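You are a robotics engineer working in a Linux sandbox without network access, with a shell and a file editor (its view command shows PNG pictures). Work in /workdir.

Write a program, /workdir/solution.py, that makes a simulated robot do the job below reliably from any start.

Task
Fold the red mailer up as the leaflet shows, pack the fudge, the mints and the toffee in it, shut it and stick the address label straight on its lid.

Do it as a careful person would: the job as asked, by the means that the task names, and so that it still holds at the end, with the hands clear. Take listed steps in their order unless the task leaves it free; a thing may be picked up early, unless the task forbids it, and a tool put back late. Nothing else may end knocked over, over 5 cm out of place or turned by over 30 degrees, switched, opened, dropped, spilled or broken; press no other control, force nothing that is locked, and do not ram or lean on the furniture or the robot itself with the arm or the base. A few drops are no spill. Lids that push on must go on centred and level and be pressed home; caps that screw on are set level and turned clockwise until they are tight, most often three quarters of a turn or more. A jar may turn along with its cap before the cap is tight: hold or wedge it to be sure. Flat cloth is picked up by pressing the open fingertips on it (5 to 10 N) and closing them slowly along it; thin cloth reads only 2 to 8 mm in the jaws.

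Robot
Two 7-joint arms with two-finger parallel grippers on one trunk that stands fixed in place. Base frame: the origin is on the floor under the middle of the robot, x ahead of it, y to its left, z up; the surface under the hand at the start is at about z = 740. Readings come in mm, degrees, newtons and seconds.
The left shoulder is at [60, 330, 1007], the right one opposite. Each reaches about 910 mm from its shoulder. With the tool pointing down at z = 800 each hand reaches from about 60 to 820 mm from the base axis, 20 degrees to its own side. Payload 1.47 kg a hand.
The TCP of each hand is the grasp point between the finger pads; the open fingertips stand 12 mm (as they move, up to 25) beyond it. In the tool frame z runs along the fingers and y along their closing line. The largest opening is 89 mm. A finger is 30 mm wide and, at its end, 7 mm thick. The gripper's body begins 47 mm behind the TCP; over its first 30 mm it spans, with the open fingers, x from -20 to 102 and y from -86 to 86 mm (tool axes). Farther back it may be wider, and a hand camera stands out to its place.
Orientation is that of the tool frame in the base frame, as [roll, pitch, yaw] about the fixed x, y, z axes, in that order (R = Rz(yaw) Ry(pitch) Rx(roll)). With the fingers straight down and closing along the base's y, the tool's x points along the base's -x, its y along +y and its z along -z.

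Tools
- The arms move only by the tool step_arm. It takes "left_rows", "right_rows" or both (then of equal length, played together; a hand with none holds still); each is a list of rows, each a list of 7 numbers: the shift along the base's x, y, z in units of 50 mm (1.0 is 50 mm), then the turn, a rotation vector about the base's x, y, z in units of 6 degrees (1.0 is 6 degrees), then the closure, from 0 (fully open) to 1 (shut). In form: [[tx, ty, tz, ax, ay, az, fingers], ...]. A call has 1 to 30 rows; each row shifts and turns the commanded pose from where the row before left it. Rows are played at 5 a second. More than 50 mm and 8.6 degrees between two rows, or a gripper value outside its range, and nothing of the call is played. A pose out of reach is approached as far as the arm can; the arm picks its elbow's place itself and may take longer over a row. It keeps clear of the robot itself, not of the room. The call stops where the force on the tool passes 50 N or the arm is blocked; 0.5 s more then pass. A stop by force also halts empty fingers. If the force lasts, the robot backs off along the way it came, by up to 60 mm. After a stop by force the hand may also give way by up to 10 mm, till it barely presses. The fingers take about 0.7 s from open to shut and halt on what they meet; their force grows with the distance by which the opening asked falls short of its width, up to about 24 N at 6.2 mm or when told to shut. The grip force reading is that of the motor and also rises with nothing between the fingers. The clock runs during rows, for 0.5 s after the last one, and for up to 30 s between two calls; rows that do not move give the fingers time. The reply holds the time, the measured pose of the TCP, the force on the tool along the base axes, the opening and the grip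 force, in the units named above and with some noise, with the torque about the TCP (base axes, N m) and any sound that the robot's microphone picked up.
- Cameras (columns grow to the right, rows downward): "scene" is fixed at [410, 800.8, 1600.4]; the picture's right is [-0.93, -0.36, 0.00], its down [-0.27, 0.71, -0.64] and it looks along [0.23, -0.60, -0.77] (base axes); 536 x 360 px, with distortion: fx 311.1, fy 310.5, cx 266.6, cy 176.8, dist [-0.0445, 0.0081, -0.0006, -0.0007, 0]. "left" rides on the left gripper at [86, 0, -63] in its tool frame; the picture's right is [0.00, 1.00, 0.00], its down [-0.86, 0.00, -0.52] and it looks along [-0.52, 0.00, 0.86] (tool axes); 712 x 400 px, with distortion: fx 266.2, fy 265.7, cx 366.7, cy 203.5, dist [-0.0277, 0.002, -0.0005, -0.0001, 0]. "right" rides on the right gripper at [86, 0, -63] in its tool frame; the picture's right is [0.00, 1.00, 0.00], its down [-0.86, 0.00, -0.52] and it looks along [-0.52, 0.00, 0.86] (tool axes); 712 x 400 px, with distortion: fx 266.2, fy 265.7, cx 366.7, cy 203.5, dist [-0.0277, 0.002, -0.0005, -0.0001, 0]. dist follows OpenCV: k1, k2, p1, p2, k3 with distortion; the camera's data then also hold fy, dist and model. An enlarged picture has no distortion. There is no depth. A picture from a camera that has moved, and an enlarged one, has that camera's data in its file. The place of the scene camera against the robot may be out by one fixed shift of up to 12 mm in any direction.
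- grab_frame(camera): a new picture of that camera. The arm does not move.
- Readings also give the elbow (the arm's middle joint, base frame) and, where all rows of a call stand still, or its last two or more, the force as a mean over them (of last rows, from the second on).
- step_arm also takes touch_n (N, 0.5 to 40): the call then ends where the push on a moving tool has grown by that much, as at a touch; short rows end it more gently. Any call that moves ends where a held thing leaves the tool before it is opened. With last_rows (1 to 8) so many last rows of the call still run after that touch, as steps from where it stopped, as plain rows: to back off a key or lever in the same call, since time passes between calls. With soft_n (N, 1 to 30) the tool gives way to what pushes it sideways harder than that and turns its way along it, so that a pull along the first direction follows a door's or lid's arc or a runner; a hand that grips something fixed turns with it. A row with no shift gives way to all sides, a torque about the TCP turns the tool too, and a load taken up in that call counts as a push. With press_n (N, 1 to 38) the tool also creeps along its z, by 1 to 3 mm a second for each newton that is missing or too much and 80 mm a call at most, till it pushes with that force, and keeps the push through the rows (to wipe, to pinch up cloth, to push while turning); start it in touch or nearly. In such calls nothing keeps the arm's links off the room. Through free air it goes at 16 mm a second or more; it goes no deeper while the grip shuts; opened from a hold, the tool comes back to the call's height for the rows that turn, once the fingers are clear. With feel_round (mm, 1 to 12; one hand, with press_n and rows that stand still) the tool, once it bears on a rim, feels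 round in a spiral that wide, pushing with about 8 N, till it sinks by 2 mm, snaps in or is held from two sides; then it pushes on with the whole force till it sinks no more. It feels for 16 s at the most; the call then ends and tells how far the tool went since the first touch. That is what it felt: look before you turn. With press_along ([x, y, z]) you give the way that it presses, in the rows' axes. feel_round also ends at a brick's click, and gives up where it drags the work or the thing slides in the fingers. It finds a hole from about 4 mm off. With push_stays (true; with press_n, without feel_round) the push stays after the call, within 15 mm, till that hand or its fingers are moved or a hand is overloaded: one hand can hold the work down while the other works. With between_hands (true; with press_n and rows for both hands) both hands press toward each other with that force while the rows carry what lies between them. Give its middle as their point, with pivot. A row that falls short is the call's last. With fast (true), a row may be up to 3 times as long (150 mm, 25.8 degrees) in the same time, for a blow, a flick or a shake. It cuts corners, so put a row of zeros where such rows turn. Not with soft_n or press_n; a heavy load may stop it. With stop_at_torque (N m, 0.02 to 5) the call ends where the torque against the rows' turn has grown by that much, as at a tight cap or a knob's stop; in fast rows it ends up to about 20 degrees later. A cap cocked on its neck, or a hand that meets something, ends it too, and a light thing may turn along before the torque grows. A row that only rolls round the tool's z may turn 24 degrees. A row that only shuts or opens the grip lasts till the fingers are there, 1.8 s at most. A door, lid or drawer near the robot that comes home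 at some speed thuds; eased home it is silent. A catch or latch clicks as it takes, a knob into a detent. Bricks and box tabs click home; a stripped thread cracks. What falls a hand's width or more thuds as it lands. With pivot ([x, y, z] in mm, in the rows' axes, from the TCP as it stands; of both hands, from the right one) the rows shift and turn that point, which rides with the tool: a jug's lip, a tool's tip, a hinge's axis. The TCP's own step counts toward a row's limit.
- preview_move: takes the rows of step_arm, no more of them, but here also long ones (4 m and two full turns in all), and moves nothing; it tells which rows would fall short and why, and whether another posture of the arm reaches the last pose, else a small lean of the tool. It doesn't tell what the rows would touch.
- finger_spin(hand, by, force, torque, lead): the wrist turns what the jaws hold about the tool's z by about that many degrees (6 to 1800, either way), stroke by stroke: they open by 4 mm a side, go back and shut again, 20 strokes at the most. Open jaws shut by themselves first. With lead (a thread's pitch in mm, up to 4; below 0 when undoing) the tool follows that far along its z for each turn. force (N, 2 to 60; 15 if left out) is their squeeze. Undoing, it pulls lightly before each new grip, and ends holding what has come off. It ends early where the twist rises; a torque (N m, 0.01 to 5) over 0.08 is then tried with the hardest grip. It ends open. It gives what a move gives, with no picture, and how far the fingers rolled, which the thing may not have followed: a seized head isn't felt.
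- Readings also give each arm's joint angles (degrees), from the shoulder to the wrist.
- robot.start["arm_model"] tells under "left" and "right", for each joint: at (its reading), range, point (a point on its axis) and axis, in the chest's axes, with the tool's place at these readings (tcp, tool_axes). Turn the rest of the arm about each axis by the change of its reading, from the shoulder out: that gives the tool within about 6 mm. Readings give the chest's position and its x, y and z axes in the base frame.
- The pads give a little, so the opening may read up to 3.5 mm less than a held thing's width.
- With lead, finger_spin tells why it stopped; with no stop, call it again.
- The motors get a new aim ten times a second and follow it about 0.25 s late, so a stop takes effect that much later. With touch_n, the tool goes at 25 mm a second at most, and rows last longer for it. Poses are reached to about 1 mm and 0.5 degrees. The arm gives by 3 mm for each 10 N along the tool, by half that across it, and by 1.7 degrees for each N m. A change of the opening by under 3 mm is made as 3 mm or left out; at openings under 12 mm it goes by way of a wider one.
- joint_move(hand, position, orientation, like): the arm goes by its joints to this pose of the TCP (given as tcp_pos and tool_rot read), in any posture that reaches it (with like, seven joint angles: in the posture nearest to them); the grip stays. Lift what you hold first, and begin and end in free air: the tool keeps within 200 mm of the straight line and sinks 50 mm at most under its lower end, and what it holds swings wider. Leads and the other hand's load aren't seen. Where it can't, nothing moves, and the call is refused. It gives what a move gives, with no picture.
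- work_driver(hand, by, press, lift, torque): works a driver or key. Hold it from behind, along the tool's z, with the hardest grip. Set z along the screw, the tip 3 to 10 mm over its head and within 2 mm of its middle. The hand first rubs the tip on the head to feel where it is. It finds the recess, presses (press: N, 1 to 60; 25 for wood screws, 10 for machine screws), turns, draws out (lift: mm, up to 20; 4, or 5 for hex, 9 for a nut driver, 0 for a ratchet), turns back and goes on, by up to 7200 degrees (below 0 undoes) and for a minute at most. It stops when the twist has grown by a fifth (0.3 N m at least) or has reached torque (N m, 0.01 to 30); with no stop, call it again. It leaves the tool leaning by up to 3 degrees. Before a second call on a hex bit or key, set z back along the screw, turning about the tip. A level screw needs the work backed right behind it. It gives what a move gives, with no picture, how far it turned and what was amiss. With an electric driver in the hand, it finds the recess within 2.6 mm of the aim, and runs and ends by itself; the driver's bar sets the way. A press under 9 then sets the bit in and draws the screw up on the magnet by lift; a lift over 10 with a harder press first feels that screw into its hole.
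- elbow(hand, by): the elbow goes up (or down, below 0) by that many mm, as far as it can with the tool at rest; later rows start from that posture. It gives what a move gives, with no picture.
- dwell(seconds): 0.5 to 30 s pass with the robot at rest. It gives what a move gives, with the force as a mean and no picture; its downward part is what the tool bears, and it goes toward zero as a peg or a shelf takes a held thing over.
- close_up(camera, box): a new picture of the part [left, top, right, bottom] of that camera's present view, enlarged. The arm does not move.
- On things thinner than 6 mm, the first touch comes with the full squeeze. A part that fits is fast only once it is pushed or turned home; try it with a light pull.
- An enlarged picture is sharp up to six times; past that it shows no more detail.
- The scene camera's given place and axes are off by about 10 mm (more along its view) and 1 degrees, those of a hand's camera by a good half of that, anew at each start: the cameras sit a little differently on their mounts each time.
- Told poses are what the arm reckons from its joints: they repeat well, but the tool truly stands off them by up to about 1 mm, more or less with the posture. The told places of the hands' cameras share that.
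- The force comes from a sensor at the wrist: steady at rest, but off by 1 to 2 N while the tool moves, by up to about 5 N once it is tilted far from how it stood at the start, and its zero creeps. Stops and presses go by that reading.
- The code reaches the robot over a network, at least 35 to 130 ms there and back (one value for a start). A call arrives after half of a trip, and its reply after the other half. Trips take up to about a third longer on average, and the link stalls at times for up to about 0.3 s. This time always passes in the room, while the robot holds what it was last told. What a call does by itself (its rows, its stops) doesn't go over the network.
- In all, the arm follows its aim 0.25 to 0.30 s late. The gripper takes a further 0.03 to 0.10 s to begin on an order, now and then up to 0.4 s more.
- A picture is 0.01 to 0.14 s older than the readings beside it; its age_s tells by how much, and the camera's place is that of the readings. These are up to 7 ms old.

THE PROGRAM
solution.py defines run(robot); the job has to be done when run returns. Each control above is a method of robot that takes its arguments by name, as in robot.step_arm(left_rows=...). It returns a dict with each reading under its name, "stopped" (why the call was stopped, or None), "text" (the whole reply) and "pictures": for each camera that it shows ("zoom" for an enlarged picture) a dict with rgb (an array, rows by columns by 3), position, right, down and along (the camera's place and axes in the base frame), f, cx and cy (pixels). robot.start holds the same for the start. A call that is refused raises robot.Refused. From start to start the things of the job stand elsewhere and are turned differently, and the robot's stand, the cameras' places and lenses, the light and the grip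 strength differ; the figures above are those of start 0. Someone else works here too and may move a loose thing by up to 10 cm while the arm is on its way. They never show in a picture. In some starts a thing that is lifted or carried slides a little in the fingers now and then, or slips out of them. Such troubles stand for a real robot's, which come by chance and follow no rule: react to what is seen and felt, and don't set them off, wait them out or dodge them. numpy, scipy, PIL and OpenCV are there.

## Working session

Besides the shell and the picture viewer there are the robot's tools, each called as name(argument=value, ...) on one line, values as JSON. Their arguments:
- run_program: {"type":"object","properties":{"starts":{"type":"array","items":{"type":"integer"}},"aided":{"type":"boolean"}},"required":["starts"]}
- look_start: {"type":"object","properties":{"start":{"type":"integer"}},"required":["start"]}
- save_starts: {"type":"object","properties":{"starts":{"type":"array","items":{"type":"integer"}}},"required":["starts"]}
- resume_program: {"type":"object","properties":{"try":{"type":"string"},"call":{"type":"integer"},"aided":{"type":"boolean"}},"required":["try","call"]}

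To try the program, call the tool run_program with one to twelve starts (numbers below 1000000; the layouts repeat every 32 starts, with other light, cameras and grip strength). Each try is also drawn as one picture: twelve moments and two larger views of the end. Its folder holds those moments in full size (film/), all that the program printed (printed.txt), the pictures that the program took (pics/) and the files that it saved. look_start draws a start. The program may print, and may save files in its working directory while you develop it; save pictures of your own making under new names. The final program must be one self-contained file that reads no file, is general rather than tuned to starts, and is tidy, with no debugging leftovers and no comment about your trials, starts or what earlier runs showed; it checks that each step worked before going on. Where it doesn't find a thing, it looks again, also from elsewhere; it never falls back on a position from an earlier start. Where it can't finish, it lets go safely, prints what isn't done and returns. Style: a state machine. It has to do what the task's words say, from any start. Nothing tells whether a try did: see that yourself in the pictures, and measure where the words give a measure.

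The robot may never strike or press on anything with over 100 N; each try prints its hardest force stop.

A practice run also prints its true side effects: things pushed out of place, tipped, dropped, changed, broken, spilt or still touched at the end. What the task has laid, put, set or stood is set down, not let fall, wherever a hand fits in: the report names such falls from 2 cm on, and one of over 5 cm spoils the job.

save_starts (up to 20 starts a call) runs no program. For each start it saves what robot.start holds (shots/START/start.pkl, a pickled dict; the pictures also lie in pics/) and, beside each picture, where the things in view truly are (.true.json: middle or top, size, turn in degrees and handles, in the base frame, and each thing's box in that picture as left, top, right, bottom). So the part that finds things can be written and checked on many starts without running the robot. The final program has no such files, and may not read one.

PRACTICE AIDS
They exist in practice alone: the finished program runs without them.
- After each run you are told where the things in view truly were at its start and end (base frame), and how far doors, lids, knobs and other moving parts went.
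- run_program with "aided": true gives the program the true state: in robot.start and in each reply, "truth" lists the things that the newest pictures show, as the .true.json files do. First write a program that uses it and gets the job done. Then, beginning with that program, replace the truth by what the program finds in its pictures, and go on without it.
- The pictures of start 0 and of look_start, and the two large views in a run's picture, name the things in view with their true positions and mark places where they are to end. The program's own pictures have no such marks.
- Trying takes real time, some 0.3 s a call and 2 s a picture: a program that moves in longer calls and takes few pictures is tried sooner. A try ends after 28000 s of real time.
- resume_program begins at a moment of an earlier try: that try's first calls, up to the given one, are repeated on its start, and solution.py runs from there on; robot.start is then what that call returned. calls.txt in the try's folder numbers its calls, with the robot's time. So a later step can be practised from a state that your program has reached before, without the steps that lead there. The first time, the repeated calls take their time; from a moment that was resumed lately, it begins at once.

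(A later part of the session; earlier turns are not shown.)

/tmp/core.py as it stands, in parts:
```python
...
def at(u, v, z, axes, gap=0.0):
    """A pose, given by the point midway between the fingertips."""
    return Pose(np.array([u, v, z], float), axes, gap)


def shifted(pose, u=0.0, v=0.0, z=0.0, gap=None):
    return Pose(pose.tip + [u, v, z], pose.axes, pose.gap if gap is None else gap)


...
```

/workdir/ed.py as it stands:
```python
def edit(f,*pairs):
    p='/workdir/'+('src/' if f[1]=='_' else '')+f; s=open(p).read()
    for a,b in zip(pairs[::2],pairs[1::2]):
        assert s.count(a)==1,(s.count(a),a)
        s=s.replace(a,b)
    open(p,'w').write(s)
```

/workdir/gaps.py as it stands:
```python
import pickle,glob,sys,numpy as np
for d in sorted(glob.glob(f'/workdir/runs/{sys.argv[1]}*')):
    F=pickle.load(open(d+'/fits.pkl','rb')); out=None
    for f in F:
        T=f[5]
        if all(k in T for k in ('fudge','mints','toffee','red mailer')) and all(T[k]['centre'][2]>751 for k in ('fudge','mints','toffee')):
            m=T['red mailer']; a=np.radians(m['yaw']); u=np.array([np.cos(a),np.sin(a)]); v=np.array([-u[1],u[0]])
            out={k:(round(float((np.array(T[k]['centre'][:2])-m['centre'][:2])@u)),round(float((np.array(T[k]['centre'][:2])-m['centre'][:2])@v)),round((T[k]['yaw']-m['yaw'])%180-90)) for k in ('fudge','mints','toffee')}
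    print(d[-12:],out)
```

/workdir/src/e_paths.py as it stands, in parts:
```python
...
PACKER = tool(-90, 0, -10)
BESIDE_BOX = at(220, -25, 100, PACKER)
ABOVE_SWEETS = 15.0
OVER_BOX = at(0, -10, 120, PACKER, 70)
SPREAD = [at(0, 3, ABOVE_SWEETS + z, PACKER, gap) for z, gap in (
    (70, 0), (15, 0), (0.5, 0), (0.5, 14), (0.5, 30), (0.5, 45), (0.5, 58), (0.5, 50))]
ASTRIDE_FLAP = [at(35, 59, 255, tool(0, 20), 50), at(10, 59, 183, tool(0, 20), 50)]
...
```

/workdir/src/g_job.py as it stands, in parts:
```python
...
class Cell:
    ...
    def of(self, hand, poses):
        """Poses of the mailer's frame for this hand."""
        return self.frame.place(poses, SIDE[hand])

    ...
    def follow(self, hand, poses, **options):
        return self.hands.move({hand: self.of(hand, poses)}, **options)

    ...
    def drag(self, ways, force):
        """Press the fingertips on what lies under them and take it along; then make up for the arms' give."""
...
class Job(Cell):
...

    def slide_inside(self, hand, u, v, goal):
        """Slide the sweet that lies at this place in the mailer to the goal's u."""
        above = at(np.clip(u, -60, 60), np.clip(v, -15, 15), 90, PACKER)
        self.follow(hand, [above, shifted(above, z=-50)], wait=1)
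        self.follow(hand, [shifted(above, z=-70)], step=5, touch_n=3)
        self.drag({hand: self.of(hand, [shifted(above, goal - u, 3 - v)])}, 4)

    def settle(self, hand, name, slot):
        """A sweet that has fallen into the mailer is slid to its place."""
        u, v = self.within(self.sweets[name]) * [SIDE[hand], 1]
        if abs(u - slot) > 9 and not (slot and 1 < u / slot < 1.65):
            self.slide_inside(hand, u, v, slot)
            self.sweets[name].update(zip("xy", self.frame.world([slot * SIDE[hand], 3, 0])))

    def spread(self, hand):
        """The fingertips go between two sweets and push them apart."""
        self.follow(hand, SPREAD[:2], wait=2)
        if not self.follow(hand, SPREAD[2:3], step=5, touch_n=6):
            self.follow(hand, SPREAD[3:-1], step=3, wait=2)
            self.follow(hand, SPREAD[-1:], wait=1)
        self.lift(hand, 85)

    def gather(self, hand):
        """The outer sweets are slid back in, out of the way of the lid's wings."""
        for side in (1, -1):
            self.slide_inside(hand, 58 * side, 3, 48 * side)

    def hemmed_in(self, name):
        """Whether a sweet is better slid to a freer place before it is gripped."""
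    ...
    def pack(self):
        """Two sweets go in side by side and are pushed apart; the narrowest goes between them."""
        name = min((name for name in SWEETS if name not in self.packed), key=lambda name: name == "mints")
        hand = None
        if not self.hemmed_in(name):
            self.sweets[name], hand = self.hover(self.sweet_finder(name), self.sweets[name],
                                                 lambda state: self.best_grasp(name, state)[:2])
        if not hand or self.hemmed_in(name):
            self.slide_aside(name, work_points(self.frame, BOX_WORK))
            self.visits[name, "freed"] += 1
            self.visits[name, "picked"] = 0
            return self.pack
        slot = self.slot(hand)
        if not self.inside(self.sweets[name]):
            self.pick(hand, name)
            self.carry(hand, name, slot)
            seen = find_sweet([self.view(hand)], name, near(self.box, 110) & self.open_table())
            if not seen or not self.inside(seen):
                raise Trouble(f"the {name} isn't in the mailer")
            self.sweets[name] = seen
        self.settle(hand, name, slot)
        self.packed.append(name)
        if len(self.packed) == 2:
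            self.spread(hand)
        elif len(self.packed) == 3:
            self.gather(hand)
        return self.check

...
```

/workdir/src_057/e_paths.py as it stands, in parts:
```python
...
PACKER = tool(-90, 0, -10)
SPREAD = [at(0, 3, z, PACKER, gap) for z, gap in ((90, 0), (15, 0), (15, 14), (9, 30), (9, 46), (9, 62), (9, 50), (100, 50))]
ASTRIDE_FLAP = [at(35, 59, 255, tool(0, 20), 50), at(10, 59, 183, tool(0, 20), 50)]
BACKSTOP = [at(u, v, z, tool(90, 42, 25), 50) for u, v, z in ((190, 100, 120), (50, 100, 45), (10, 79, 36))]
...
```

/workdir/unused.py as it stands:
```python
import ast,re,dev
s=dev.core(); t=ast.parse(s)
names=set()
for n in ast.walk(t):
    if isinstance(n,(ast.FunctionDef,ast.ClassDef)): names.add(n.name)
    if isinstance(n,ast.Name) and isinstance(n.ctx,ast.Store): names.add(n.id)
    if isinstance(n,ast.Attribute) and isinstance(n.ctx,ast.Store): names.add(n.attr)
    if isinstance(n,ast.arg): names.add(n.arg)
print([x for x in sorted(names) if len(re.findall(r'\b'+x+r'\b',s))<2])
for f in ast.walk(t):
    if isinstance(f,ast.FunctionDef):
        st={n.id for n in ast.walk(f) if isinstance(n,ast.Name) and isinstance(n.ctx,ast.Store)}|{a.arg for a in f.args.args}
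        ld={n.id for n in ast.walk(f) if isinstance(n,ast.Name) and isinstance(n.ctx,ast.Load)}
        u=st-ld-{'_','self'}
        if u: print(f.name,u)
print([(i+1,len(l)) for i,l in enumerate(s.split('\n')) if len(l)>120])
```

```bash
cd /workdir && cat src/b_motion.py
```

```text
# ------------------------------------------------------------------ arms

class Arm:
    """Kinematics of one arm, worked out for many postures at once."""

    def __init__(self, start, hand):
        model, chest = start["arm_model"][hand], np.array(start["chest position"])
        self.side = SIDE[hand]
        self.zero = np.array(model["at"])
        self.low, self.high = np.array(model["range"], float).T
        self.points = np.array(model["point"]) + chest
        self.axes = np.array(model["axis"]) / np.linalg.norm(model["axis"], axis=1)[:, None]
        self.cross = np.array([np.cross(np.eye(3), axis) for axis in self.axes])
        self.tcp, self.tool = np.array(model["tcp"]) + chest, np.array(model["tool_axes"]).T

    def forward(self, joints):
        """TCP, tool axes, joint points and joint axes of each posture."""
        angles = np.radians(joints - self.zero)[..., None, None]
        turns = np.eye(3) + np.sin(angles) * self.cross + (1 - np.cos(angles)) * (self.cross @ self.cross)
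        rotation, shift = np.tile(np.eye(3), (len(joints), 1, 1)), np.zeros((len(joints), 3))
        points, axes = [], []
        for k, (point, axis) in enumerate(zip(self.points, self.axes)):
            points.append(rotation @ point + shift)
            axes.append(rotation @ axis)
            rotation = rotation @ turns[:, k]
            shift = points[-1] - rotation @ point
        return rotation @ self.tcp + shift, rotation @ self.tool, np.stack(points, 1), np.stack(axes, 1)

    def step(self, joints, pose, pull=None):
        """The smallest joint step towards a pose, as the arm's own controller takes it."""
        tcp, axes, points, joint_axes = self.forward(joints)
        jacobian = np.concatenate([np.cross(joint_axes, tcp[:, None] - points), 200 * joint_axes], 2)
        error = np.hstack([tcp_of(pose) - tcp,
                           200 * Rotation.from_matrix(pose.axes @ axes.transpose(0, 2, 1)).as_rotvec()])
        rows = jacobian.transpose(0, 2, 1)
        inverse = jacobian @ np.linalg.inv(rows @ jacobian + 25 * np.eye(6))
        change = np.degrees(inverse @ error[..., None])
        if pull is not None:
            change += (np.eye(7) - inverse @ rows) @ pull[..., None]
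        change = change[..., 0] / np.maximum(1, np.abs(change).max(1) / 15)
        return np.clip(joints + change, self.low, self.high), np.linalg.norm(error, axis=1), points

    def postures(self, pose):
        """Postures for a pose, with the elbow from upright to far out and the hand rolled either way."""
        likes = np.array([[20 - 0.9 * swing, -10 + 0.3 * swing, swing, 120, 0, 60, roll]
                          for swing in (-150, -125, -105, -85, -60, -30, 0, 25) for roll in (-110, 110)], float)
        joints = likes
        for k in range(45):
            joints, _, _ = self.step(joints, pose, 0.3 * (likes - joints) * [1, 1, 1, 0, 0, 0, 0] if k < 35 else None)
        return joints

    def margins(self, joints, poses):
        """For each posture, how far it keeps from any limit while the tool follows the poses."""
        worst = np.full(len(joints), 30.0)
        for pose in densely(poses, 35, 7):
            for _ in range(3):
                joints, error, points = self.step(joints, pose)
            elbow = points[:, 3]
            worst = np.min([worst, (joints - self.low).min(1), (self.high - joints).min(1),
                            2 * (175 - joints[:, 3]), joints[:, 3] - 25, 12 + np.abs(joints[:, 5]), 40 - 30 * error,
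                            (-self.side * elbow[:, 1] - 110) / 3, (elbow[:, 2] - TABLE - 170) / 3], 0)
        return worst


def home_pose(hand, like, spin=0):
    """A pose in free air on the hand's own side, spun about as the given one."""
    return Pose(np.array([390, -260 * SIDE[hand], TABLE + 320]), tool(lean_and_spin(like.axes)[1] + spin), like.gap)


def over(start, end, high):
    """The way up to this height above the table, across and down again."""
    return [shifted(pose, z=max(0, TABLE + high - pose.tip[2])) for pose in (start, end)] + [end]


class Hands:
    """Moves both hands through poses and keeps track of what was commanded."""

    def __init__(self, robot):
        self.robot, self.reading = robot, robot.start
        self.arms = {hand: Arm(robot.start, hand) for hand in HANDS}
        self.aim = {hand: self.measured(hand) for hand in HANDS}
        self.heard, self.wary = "", False

    def gap(self, hand):
        return min(OPEN, max(0.0, self.reading[hand + "_finger_gap"]))

    def force(self, hand):
        return np.array(self.reading.get(hand + "_mean force", self.reading[hand + "_force"]), float)

    def joints(self, hand):
        return np.array([self.reading[hand + "_joint angles"]], float)

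    def measured(self, hand, gap=None):
        axes = Rotation.from_euler("xyz", self.reading[hand + "_tool_rot"], degrees=True).as_matrix()
        gap = self.gap(hand) if gap is None else gap
        return Pose(np.array(self.reading[hand + "_tcp_pos"]) + axes[:, 2] * finger_reach(gap), axes, gap)

    def shortfall(self):
        """By how many mm or degrees the last move missed a pose that was out of reach."""
        misses = re.findall(r"short by ([\d.]+) mm and ([\d.]+) deg", self.reading["text"])
        return max((float(miss) for pair in misses for miss in pair), default=0.0)

    def resync(self, hand):
        """Take the aim from the readings, allowing for how the arm gives under load."""
        pose = self.measured(hand, self.aim[hand].gap)
        load = pose.axes.T @ self.force(hand)
        give = pose.axes @ (load * [0.15, 0.15, 0.33]) if np.linalg.norm(load) > 2.5 else 0
        self.aim[hand] = pose._replace(tip=pose.tip - give)

    def move(self, ways, step=45, twist=8.4, wait=0, carrying=False, exact=True, **options):
        """Take each hand through its poses, in step with the other.

        True if a touch, or the loss of what is carried, ended the move early. A hard touch that doesn't last
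        is passed over. Wary hands make every move gently and give up at a touch.
        """
        if self.wary and not options:
            if self.move(ways, step, twist, wait, carrying, exact, touch_n=15):
                raise Trouble("a hand has met something")
            return False
        spare = 3 if options.get("touch_n", 0) > 8 else 0
        ways = {hand: [way] if isinstance(way, Pose) else list(way) for hand, way in ways.items()}
        length = max(map(len, ways.values())) + wait
        ways = {hand: way + way[-1:] * (length - len(way)) for hand, way in ways.items()}
        while any(ways.values()):
            paths = {hand: [self.aim[hand]] for hand in ways}
            for poses in zip(*ways.values()):
                legs = [(path[-1], pose) for path, pose in zip(paths.values(), poses)]
                count = max(steps_needed(*leg, step, twist) for leg in legs)
                for path, leg in zip(paths.values(), legs):
                    path += between(*leg, count)
            before = {hand: np.linalg.norm(self.force(hand)) for hand in ways}
            done, touched = self.play({hand: path[1:31] for hand, path in paths.items()}, options)
            if touched and spare and "limit" not in self.reading["stopped"]:
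                spare -= 1
                touched = any(np.linalg.norm(self.force(hand)) > before[hand] + options["touch_n"] / 3 for hand in ways)
            if exact and self.shortfall() > 4:
                raise Trouble("a pose is out of reach")
            if touched or carrying and "left the tool" in self.reading["text"]:
                return True
            ways = {hand: path[done + 1:] for hand, path in paths.items()}
        return False

    def play(self, paths, options):
        """One call of step_arm. Tells how many of the poses are behind it and whether a touch ended it."""
        rows = {hand + "_rows": [[*((tcp_of(b) - tcp_of(a)) / 50).tolist(),
                                  *(turn_vector(b.axes @ a.axes.T) / 6).tolist(),
                                  min(1.0, max(0.0, 1 - float(b.gap) / OPEN))]
                                 for a, b in zip([self.aim[hand]] + path, path)] for hand, path in paths.items()}
        self.reading = self.robot.step_arm(**rows, **options)
        text, stopped = self.reading["text"], self.reading["stopped"]
        self.heard += " ".join(re.findall(r"heard: (.*)", text))
        row = re.search(r"stopped in row (\d+)", text)
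        done = int(row.group(1)) - 1 if row else len(next(iter(paths.values())))
        for hand, path in paths.items():
            self.aim[hand] = path[min(done, len(path) - 1)]
            if stopped or self.shortfall() or "press_n" in options:
                self.resync(hand)
        if not stopped or "left the tool" in text:
            return done, False
        if "touch_n" in options:
            return done, True
        raise Trouble("an arm was stopped: " + str(stopped))

    def by(self, hand, x=0.0, y=0.0, z=0.0, gap=None):
        return shifted(self.aim[hand], x, y, z, gap)

    def jaws(self, hand, gap, wait=1):
        self.move({hand: self.by(hand, gap=gap)}, wait=wait)

    def press(self, hand, force, stay=False, rows=6):
        """Push straight down; with `stay` the push lasts until that hand moves again."""
        self.move({hand: self.aim[hand]}, wait=rows, press_n=force, press_along=[0, 0, -1],
                  **({"push_stays": True} if stay else {}))

    def ease(self, hand, poses):
        """How far the arm keeps from its limits along the poses, in the posture that suits them best."""
        arm, home = self.arms[hand], home_pose(hand, poses[0])
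        return arm.margins(arm.postures(home), [home] + over(home, poses[0], 130) + poses).max()

    def bring(self, plans, high=130):
        """Lift each hand to this height and take it to the first of its poses, in a posture fit for them all."""
        ways = {}
        for hand, poses in plans.items():
            arm, way = self.arms[hand], over(self.aim[hand], poses[0], high)
            margin = arm.margins(self.joints(hand), [self.aim[hand]] + way + poses)[0]
            if margin < 8:
                home = home_pose(hand, poses[0])._replace(gap=self.aim[hand].gap)
                joints = arm.postures(home)
                margins = arm.margins(joints, [home] + over(home, poses[0], high) + poses)
                if margins.max() > margin + 2:
                    out = max(([way[0], home_pose(hand, self.aim[hand], spin)] for spin in (0, 35, -35)),
                              key=lambda out: min(8, arm.margins(self.joints(hand), out)[0]))
                    self.move({hand: out}, exact=False)
                    self.repose(hand, home, joints[margins.argmax()])
                    way = over(home, poses[0], high)
            ways[hand] = way
        self.move(ways, wait=1, exact=False)
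        if self.shortfall():
            self.move({hand: way[-1] for hand, way in ways.items()}, wait=1)
        for hand in ways:
            self.resync(hand)

    def repose(self, hand, pose, joints):
        self.reading = self.robot.joint_move(
            hand=hand, position=tcp_of(pose).tolist(), like=joints.tolist(),
            orientation=Rotation.from_matrix(pose.axes).as_euler("xyz", degrees=True).tolist())
        self.aim[hand] = pose
        self.resync(hand)
        if self.reading["stopped"]:
            raise Trouble("an arm was stopped: " + str(self.reading["stopped"]))
```

```bash
cd /workdir && cat tail_dev.py | head -150; cat runs/081_start209/log.txt | head -40; ls runs/081_start209/pics | head -30
```

```text
# ================================================================== development harness
import pickle, base64, time, traceback, zlib
np.set_printoptions(suppress=True, linewidth=200, precision=1)
TN = {"front": "front wall", "back": "back wall", "lid": "lid", "flap": "tuck flap"}
for _h in HANDS:
    TN.update({f"{_h} front ear": f"{_h} front ear", f"{_h} back ear": f"{_h} back ear", f"{_h} wing": f"{_h} lid wing",
               f"{_h} outer": f"{_h} outer wall", f"{_h} top": f"{_h} wall top", f"{_h} inner": f"{_h} inner wall"})
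def _short(c): return c.replace("left ", "L").replace("right ", "R").replace("front ear", "fe").replace("back ear", "be")
class Proxy:
    def __init__(s, robot, n):
        s.r, s.n, s.start, s.Refused, s.T, s.now, s.clock = robot, n, dict(robot.start), robot.Refused, {}, {}, robot.start["clock"]
        s.log = open("log.txt", "w"); s.job = None
    def __getattr__(s, name):
        def call(**k):
            import sys
            f = sys._getframe(1); where = []
            while f:
                if f.f_code.co_name not in ("play", "move", "follow", "run", "wrapped", "<listcomp>", "<module>", "<lambda>") and "self" in f.f_locals and isinstance(f.f_locals["self"], (Cell, Hands)):
                    where.append(f"{f.f_code.co_name}:{f.f_lineno}")
                f = f.f_back
            s.n += 1
            try: r = getattr(s.r, name)(**k)
            except s.Refused as e:
                print(s.n, "REFUSED", name, e, file=s.log, flush=True); raise
            s.clock = r.get("clock", s.clock)
            for t in r.get("truth", []): s.T[t["name"]] = s.now[t["name"]] = t
            line = f"{s.n} {s.clock:.0f}s {name[:5]} {' '.join(where[::-1])}"
            if name != "grab_frame":
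                for h in HANDS:
                    if h + "_rows" in k or k.get("hand") == h:
                        F = s.job.frame if s.job.box else ROOM; a = Rotation.from_euler("xyz", r[h + "_tool_rot"], degrees=True).as_matrix(); g = r[h + "_finger_gap"]
                        line += f" |{h[0]} {F.local(np.array(r[h + '_tcp_pos']) + a[:, 2] * finger_reach(min(g, 88.7))).round()} F{(F.axes.T @ np.array(r.get(h + '_mean force', r[h + '_force']))).round()} g{g:.1f}" + (" q" + str(np.array(r[h + "_joint angles"]).round().astype(int)).replace("  ", " ") if r["stopped"] else "")
                notes = [l for l in r["text"].split("\n") if not l.startswith(("left_", "right_", "chest", "clock", "left joints", "right joints")) and "changed by as much" not in l and "stops so far" not in l]
                if notes: line += " NOTE " + " / ".join(x[:150] for x in notes)
            else: line += " " + k["camera"]
            print(line, file=s.log, flush=True)
            return r
        return call
_fit = fit_mailer
def fit_mailer(views, state, choices):
    out = _fit(views, state, choices); MET.append(int(100 * out[1])); FITS.append((JOB[0].robot.n, len(views), dict(state), choices, (dict(out[0]), out[1]), dict(JOB[0].robot.now))); return out
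MET, FITS, JOB = [], [], []
KEEP = ("gains", "mounts", "box", "edge", "easel", "label", "sweets", "packed", "unsure", "places", "labelled", "done", "visits")
def report(job):
    P = job.robot; o = ""
    if job.box and MET:
        b = job.box; t = P.now.get("red mailer"); o += f" met{MET} ({b['x']:.0f},{b['y']:.0f},{b['yaw']:.0f})"
        if t: o += f" err({b['x'] - t['centre'][0]:.0f},{b['y'] - t['centre'][1]:.0f},{wrap(b['yaw'] - t['yaw']):.0f})"
        for c in CREASES:
            t = P.now.get("red mailer " + TN[c]); v = t and t["now"]
            if abs(b[c] - SHOWN.get(c, (0, 0))[0]) > 5 or (t and abs(v - SHOWN.get(c, (0, 0))[1]) > 5):
                o += f" {_short(c)}={b[c]:.0f}" + (f"/{v:.0f}" if t else ""); SHOWN[c] = (b[c], v if t else b[c])
    MET.clear(); P.now.clear(); return o
SHOWN = {}
def run(robot):
    saved = pickle.loads(zlib.decompress(base64.b64decode(RESUME))) if RESUME else None
    P = Proxy(robot, saved["n"] if saved else 0)
    if saved: P.start["arm_model"], P.start["chest position"] = saved["model"]
    job = P.job = Job(P); JOB[:] = [job]; snaps = {}
    if saved:
        for k in KEEP:
            if k in saved["job"]: setattr(job, k, saved["job"][k])
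        if job.places: job.places = [Frame(*p) for p in job.places]
        job.hands.aim = {h: Pose(*p) for h, p in saved["aim"].items()}
    for name in [n for n, f in vars(Job).items() if callable(f)]:
        def wrapit(name, f):
            def wrapped(*a, **k):
                if name == "decide":
                    d = {k: getattr(job, k) for k in KEEP if hasattr(job, k)}
                    if d["places"]: d["places"] = [(p.x, p.y, p.yaw) for p in d["places"]]
                    snaps[P.n] = pickle.dumps(dict(n=P.n, job=d, aim={h: tuple(p) for h, p in job.hands.aim.items()}, model=(P.start["arm_model"], P.start["chest position"])))
                    pickle.dump(snaps, open("snaps.pkl", "wb")); pickle.dump(FITS, open("fits.pkl", "wb"))
                    o = report(job)
                    if o: print("   ", o)
                    if STOP and STOP in job.done or sum(job.visits[g[0]] > MOST for g in job.goals()): return None
                elif name in STATES:
                    o = report(job)
                    if o: print("   ", o)
                    print(f"{P.n} {P.clock:.0f}s {name}")
                return f(*a, **k)
            wrapped.__name__ = name
            return wrapped
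        if name == "decide" or name in STATES: setattr(job, name, wrapit(name, getattr(job, name)))
    try:
        if saved: job.watch()
        job.run()
    except Exception: print(traceback.format_exc()[-900:])
    print("end", P.n, P.clock, report(job))
STATES = "survey clear_table place_blank lift_lid crease_back crease_front fold_ears fold_side pack fold_wing shut_lid stick_label recover check_label".split()
278 609s step_ watch:1180 look:1167 bring:337 |l [-190.   -1.  210.] F[ 0. -0. -0.] g88.3 |r [190.   1. 210.] F[-0. -0.  0.] g89.0
279 609s grab_ watch:1180 look:1168 view:1161 left
280 609s grab_ watch:1180 look:1168 view:1161 right
281 615s step_ pack:1698 hover:1205 bring:337 |l [-270.  147.  120.] F[ 0. -1.  0.] g70.4
282 615s grab_ pack:1698 hover:1206 view:1161 left
283 617s step_ pack:1707 pick:1627 |l [-274.  146.   30.] F[ 0. -0.  0.] g70.4
284 618s step_ pack:1707 pick:1628 |l [-274.  145.    6.] F[0. 0. 0.] g70.4
285 619s step_ pack:1707 pick:1630 jaws:308 |l [-273.  145.    6.] F[ 0. -0.  0.] g48.3
286 621s step_ pack:1707 pick:1631 jaws:308 |l [-273.  145.    7.] F[ 1. -0.  0.] g48.0
287 627s step_ pack:1708 carry:1639 |l [ -1.   3. 102.] F[ 0.  0. -1.] g48.0
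288 628s step_ pack:1708 carry:1645 |l [-1.  2. 73.] F[ 0. -0. -0.] g48.0
289 631s step_ pack:1708 carry:1646 |l [-1.  2. 17.] F[ 0. -0. -0.] g48.0
290 632s step_ pack:1708 carry:1653 jaws:308 |l [-0.  2. 16.] F[ 1. -0.  1.] g54.1
291 634s step_ pack:1708 carry:1654 |l [ -1. -10. 120.] F[ 0. -1. -0.] g70.4
292 634s grab_ pack:1709 view:1161 left
293 636s step_ pack:1718 gather:1686 slide_inside:1664 |l [-59.   2.  40.] F[ 0. -1. -0.] g0.0
294 637s step_ pack:1718 gather:1686 slide_inside:1665 |l [-59.   2.  25.] F[ 0. -1.  1.] g0.0 q[122 -83 -88 140 -94 85 -98]
295 638s step_ pack:1718 gather:1686 slide_inside:1666 drag:1254 |l [-59.   2.  25.] F[ 0. -0.  1.] g0.0 q[122 -83 -88 140 -94 85 -98]
296 640s step_ pack:1718 gather:1686 slide_inside:1666 drag:1256 |l [-59.   2.  25.] F[-1. -1.  4.] g0.0
297 641s step_ pack:1718 gather:1686 slide_inside:1666 drag:1261 |l [-49.   3.  25.] F[-3. -0.  5.] g0.0
298 642s step_ pack:1718 gather:1686 slide_inside:1666 drag:1264 |l [-47.   3.  26.] F[-2.  0.  5.] g0.0
299 643s step_ pack:1718 gather:1686 slide_inside:1666 drag:1265 |l [-47.   2.  84.] F[ 0. -0.  0.] g0.0
300 645s step_ pack:1718 gather:1686 slide_inside:1664 |l [58.  2. 40.] F[ 0. -0.  0.] g0.0
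301 646s step_ pack:1718 gather:1686 slide_inside:1665 |l [58.  2. 26.] F[ 0. -0.  1.] g0.0 q[145 -80 -90 127 -92 84 -88]
302 647s step_ pack:1718 gather:1686 slide_inside:1666 drag:1254 |l [58.  2. 26.] F[ 0. -0.  0.] g0.0 q[145 -79 -90 127 -92 84 -88]
303 649s step_ pack:1718 gather:1686 slide_inside:1666 drag:1256 |l [58.  2. 25.] F[-1. -1.  4.] g0.0
304 650s step_ pack:1718 gather:1686 slide_inside:1666 drag:1261 |l [49.  2. 25.] F[2. 0. 3.] g0.0
305 651s step_ pack:1718 gather:1686 slide_inside:1666 drag:1264 |l [48.  2. 25.] F[ 2. -1.  4.] g0.0
306 652s step_ pack:1718 gather:1686 slide_inside:1666 drag:1265 |l [47.  3. 83.] F[ 0. -0.  0.] g0.0
307 654s step_ check:1380 watch:1180 look:1167 bring:333 |l [-172.  -47.  319.] F[-0. -0.  0.] g0.0
308 660s joint check:1380 watch:1180 look:1167 bring:334 repose:344 |l [-171.  -47.  320.] F[ 0. -0.  0.] g0.0
309 662s step_ check:1380 watch:1180 look:1167 bring:337 |l [-189.   -2.  211.] F[ 1.  0. -0.] g89.0 |r [190.   1. 210.] F[-0. -0.  0.] g89.0
310 662s grab_ check:1380 watch:1180 look:1168 view:1161 left
311 662s grab_ check:1380 watch:1180 look:1168 view:1161 right
312 665s step_ fold_wing:1727 grip:1280 start:1244 bring:337 |l [-36.  59. 254.] F[ 0.  0. -0.] g50.6
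313 668s step_ fold_wing:1727 grip:1281 |l [-10.  59. 184.] F[ 0. -0.  0.] g50.6
314 670s step_ fold_wing:1727 grip:1283 |l [-10.  59. 183.] F[-1.  0.  0.] g2.9
315 672s step_ fold_wing:1728 fold:1288 start:1244 bring:333 |r [341. -47. 320.] F[-0. -1.  0.] g89.0
316 678s joint fold_wing:1728 fold:1288 start:1244 bring:334 repose:344 |r [341. -46. 320.] F[-0. -0.  0.] g89.0
317 680s step_ fold_wing:1728 fold:1288 start:1244 bring:337 |r [154. 112. 138.] F[-0.  1.  1.] g0.0
323_right.json
323_right.png
325_left.json
325_left.png
326_right.json
326_right.png
328_left.json
328_left.png
339_left.json
339_left.png
358_left.json
358_left.png
359_right.json
359_right.png
375_left.json
375_left.png
376_right.json
376_right.png
394_left.json
394_left.png
395_right.json
395_right.png
413_left.json
413_left.png
414_right.json
414_right.png
419_right.json
419_right.png
425_right.json
425_right.png
```

```bash
cd /workdir && for r in 080 079; do python3 gaps.py $r; done; for r in 06 070 071 072; do python3 gaps.py $r 2>/dev/null; done | tail -60
```

```text
080_start195 {'fudge': (-50, 5, -1), 'mints': (-1, 2, 0), 'toffee': (61, 2, 0)}
080_start209 {'fudge': (-57, 3, 0), 'mints': (-2, 3, 0), 'toffee': (60, 4, 1)}
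080_start219 {'fudge': (-52, 2, 0), 'mints': (-1, 1, 0), 'toffee': (61, 4, 0)}
s/060_start1 None
s/061_start8 {'fudge': (-62, 1, 0), 'mints': (0, 0, 0), 'toffee': (63, 3, 0)}
s/062_start1 {'fudge': (-62, 2, 0), 'mints': (0, -1, 1), 'toffee': (62, 3, 1)}
/062_start14 {'fudge': (-69, 1, -1), 'mints': (2, -20, 0), 'toffee': (68, -12, 1)}
/062_start15 {'fudge': (-64, 7, -1), 'mints': (-2, 5, 0), 'toffee': (63, 5, 2)}
s/062_start2 {'fudge': (-63, 3, 0), 'mints': (-1, 4, 0), 'toffee': (63, 8, 3)}
/062_start26 {'fudge': (-62, 6, -1), 'mints': (0, 2, -1), 'toffee': (64, 5, 1)}
/062_start28 None
/062_start30 {'fudge': (-60, 3, -1), 'mints': (0, -1, 0), 'toffee': (66, 2, 1)}
s/062_start5 {'fudge': (-61, 1, 0), 'mints': (0, 1, 0), 'toffee': (63, 5, 1)}
/063_start10 {'fudge': (-62, 2, -1), 'mints': (0, 1, -1), 'toffee': (61, 2, 0)}
/063_start12 {'fudge': (-64, 3, 0), 'mints': (-1, 2, 0), 'toffee': (60, 4, 0)}
/063_start13 {'fudge': (-62, -1, 0), 'mints': (0, 0, -1), 'toffee': (61, 1, 0)}
/063_start14 {'fudge': (-62, 1, -1), 'mints': (0, 0, -1), 'toffee': (62, 0, 0)}
/063_start17 {'fudge': (-62, 1, 0), 'mints': (0, 0, 1), 'toffee': (62, 4, 1)}
/063_start18 {'fudge': (-61, 3, 0), 'mints': (0, 3, -1), 'toffee': (63, 2, 0)}
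/063_start28 {'fudge': (-37, 3, 0), 'mints': (1, 2, 0), 'toffee': (37, 0, 0)}
s/063_start4 {'fudge': (-60, 2, 0), 'mints': (1, 3, 0), 'toffee': (64, 4, 0)}
s/063_start6 {'fudge': (-61, 4, 0), 'mints': (0, 1, 0), 'toffee': (62, 4, 0)}
s/063_start9 {'fudge': (-62, 0, 0), 'mints': (1, 2, 0), 'toffee': (63, 3, 1)}
/064_start32 {'fudge': (-62, 1, 0), 'mints': (0, 1, 0), 'toffee': (63, 1, 0)}
/064_start35 {'fudge': (-62, 3, 0), 'mints': (0, -1, 0), 'toffee': (61, 1, 0)}
/064_start39 {'fudge': (-64, 3, -1), 'mints': (-1, 0, 0), 'toffee': (60, 2, 0)}
/064_start40 {'fudge': (-64, -3, 0), 'mints': (0, 1, 0), 'toffee': (61, 4, 1)}
/064_start43 {'fudge': (-62, 2, 0), 'mints': (0, 2, 0), 'toffee': (61, 3, 1)}
/064_start48 None
/064_start51 {'fudge': (-61, 3, -1), 'mints': (0, -1, 0), 'toffee': (61, 1, 0)}
/064_start52 {'fudge': (-64, 0, -1), 'mints': (0, 2, 0), 'toffee': (60, 3, 0)}
/065_start48 None
/066_start53 {'fudge': (-62, 0, 0), 'mints': (0, 1, 0), 'toffee': (61, 3, 0)}
/066_start54 None
/066_start55 {'fudge': (-62, 1, 0), 'mints': (-1, 1, 1), 'toffee': (62, 3, 1)}
/066_start56 {'fudge': (-61, 3, 0), 'mints': (0, 1, 0), 'toffee': (61, 2, 0)}
/066_start57 {'fudge': (-62, 2, 0), 'mints': (-1, 2, 1), 'toffee': (61, 5, 0)}
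/066_start59 {'fudge': (-62, 3, 0), 'mints': (-1, 3, 0), 'toffee': (60, 2, 0)}
/066_start61 {'fudge': (-63, 5, 0), 'mints': (1, 3, 0), 'toffee': (61, 0, 0)}
/066_start63 {'fudge': (-64, 0, 0), 'mints': (0, 1, 1), 'toffee': (60, 4, 0)}
/066_start80 {'fudge': (-62, 4, 0), 'mints': (0, 3, 0), 'toffee': (61, 3, 0)}
067_start112 {'fudge': (-61, 0, -1), 'mints': (1, 2, -1), 'toffee': (63, 1, 0)}
/067_start49 {'fudge': (-62, 1, 1), 'mints': (0, 1, 0), 'toffee': (62, 5, 1)}
/067_start50 {'fudge': (-61, 5, -1), 'mints': (0, 3, 0), 'toffee': (63, 3, 0)}
/067_start54 None
/067_start86 {'fudge': (-63, 1, -2), 'mints': (0, 0, -1), 'toffee': (61, 5, -1)}
/067_start88 {'fudge': (-62, 3, -1), 'mints': (0, 4, -1), 'toffee': (62, 2, 0)}
071_start129 {'fudge': (-62, 2, 0), 'mints': (2, 1, 0), 'toffee': (62, 0, 0)}
071_start130 {'fudge': (-63, 1, -1), 'mints': (0, -1, 0), 'toffee': (62, 3, 0)}
071_start133 {'fudge': (-61, 2, 0), 'mints': (0, 1, 0), 'toffee': (63, 1, 0)}
072_start133 {'fudge': (-62, 3, 0), 'mints': (0, 2, 1), 'toffee': (63, 2, 0)}Traceback (most recent call last):
  File "/workdir/gaps.py", line 3, in <module>
    F=pickle.load(open(d+'/fits.pkl','rb')); out=None
                  ~~~~^^^^^^^^^^^^^^^^^^^^
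FileNotFoundError: [Errno 2] No such file or directory: '/workdir/runs/079_start209/fits.pkl'
```

```bash
cd /workdir && cat > /tmp/e.py <<'EOF'
from ed import edit
edit('g_job.py',
'''    def slide_inside(self, hand, u, v, goal):
        """Slide the sweet that lies at this place in the mailer to the goal's u."""
        above = at(np.clip(u, -60, 60), np.clip(v, -15, 15), 90, PACKER)
        self.follow(hand, [above, shifted(above, z=-50)], wait=1)
        self.follow(hand, [shifted(above, z=-70)], step=5, touch_n=3)
        self.drag({hand: self.of(hand, [shifted(above, goal - u, 3 - v)])}, 4)

''', '',
'''        if abs(u - slot) > 9 and not (slot and 1 < u / slot < 1.65):
            self.slide_inside(hand, u, v, slot)
''',
'''        if abs(u - slot) > 9 and not (slot and 1 < u / slot < 1.55):
            above = at(np.clip(u, -60, 60), np.clip(v, -15, 15), 90, PACKER)
            self.follow(hand, [above, shifted(above, z=-50)], wait=1)
            self.follow(hand, [shifted(above, z=-70)], step=5, touch_n=3)
            self.drag({hand: self.of(hand, [shifted(above, slot - u, 3 - v)])}, 4)
''',
'''    def gather(self, hand):
        """The outer sweets are slid back in, out of the way of the lid's wings."""
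        for side in (1, -1):
            self.slide_inside(hand, 58 * side, 3, 48 * side)

''', '',
'''        elif len(self.packed) == 3:
            self.gather(hand)
''', '',
'''        """The fingertips go between two sweets and push them apart."""''',
'''        """The fingertips go between two sweets and push them apart, leaving room beside them for the lid's wings."""''')
edit('e_paths.py',
'''ABOVE_SWEETS = 15.0
''', '''ABOVE_SWEETS = 24.0
''',
'''SPREAD = [at(0, 3, ABOVE_SWEETS + z, PACKER, gap) for z, gap in (
    (70, 0), (15, 0), (0.5, 0), (0.5, 14), (0.5, 30), (0.5, 45), (0.5, 58), (0.5, 50))]''',
'''SPREAD = [at(0, 3, z, PACKER, gap)
          for z, gap in ((85, 0), (30, 0), (15.5, 0), (15.5, 14), (15.5, 30), (15.5, 44), (15.5, 36))]''')
EOF
python3 /tmp/e.py || PYTHONPATH=. python3 /tmp/e.py; python3 unused.py; grep -n " pack\| fold_wing\| fold_side" runs/080_start209/printed.txt runs/080_start195/printed.txt; cat build.py
```

```text
['__call__']
[]
runs/080_start209/printed.txt:16:157 359s fold_side
runs/080_start209/printed.txt:18:190 433s fold_side
runs/080_start209/printed.txt:20:225 509s pack
runs/080_start209/printed.txt:22:242 545s pack
runs/080_start209/printed.txt:23:253 560s pack
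runs/080_start209/printed.txt:25:277 607s pack
runs/080_start209/printed.txt:27:299 650s fold_wing
runs/080_start209/printed.txt:29:315 691s fold_wing
runs/080_start209/printed.txt:37:The mailer is packed, shut and labelled.
runs/080_start195/printed.txt:16:140 322s fold_side
runs/080_start195/printed.txt:18:175 397s fold_side
runs/080_start195/printed.txt:20:203 461s pack
runs/080_start195/printed.txt:22:222 501s pack
runs/080_start195/printed.txt:23:235 528s pack
runs/080_start195/printed.txt:25:259 575s pack
runs/080_start195/printed.txt:27:281 618s fold_wing
runs/080_start195/printed.txt:29:297 659s fold_wing
runs/080_start195/printed.txt:37:The mailer is packed, shut and labelled.
"""build.py [final] | [stop=GOAL] [resume=RUN:CALL]"""
import sys,dev,glob,pickle,base64,zlib
a=dict(x.split('=') if '=' in x else (x,1) for x in sys.argv[1:])
s=dev.core()
if 'final' not in a:
    R=''
    if 'resume' in a:
        r,c=a['resume'].split(':'); d=glob.glob(f'/workdir/runs/{r}*')[0]
        R=base64.b64encode(zlib.compress(pickle.load(open(d+'/snaps.pkl','rb'))[int(c)])).decode(); print(d,'resume call',int(c)-sum('REFUSED' in l and int(l.split()[0])<=int(c) for l in open(d+'/log.txt')))
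    s+=open('/workdir/tail_dev.py').read()+f"STOP={a.get('stop','')!r}\nRESUME={R!r}\nMOST={a.get('most',4)}\n"
    if 'extra' in a: s+=open(a['extra']).read()
open('/workdir/solution.py','w').write(s); compile(s,'s','exec')
```

```bash
cd /workdir && grep -n "gather\|slide_inside\|ABOVE_SWEETS" src/*.py; python3 build.py most=12 && python3 dry.py 3 22 | tail -5
```

```text
src/e_paths.py:144:ABOVE_SWEETS = 24.0
src/g_job.py:549:            self.follow(hand, [at(u, v, 3 if u else ABOVE_SWEETS, PACKER)], step=5, touch_n=4)
The mailer is packed, shut and labelled.
3 calls 254 clock 692 reposes 22 B 513 40 {'pack:rroom': 3} 12s
The mailer is packed, shut and labelled.
22 calls 269 clock 733 reposes 28 B 410 0 {'pack:rroom': 0} 14s
```

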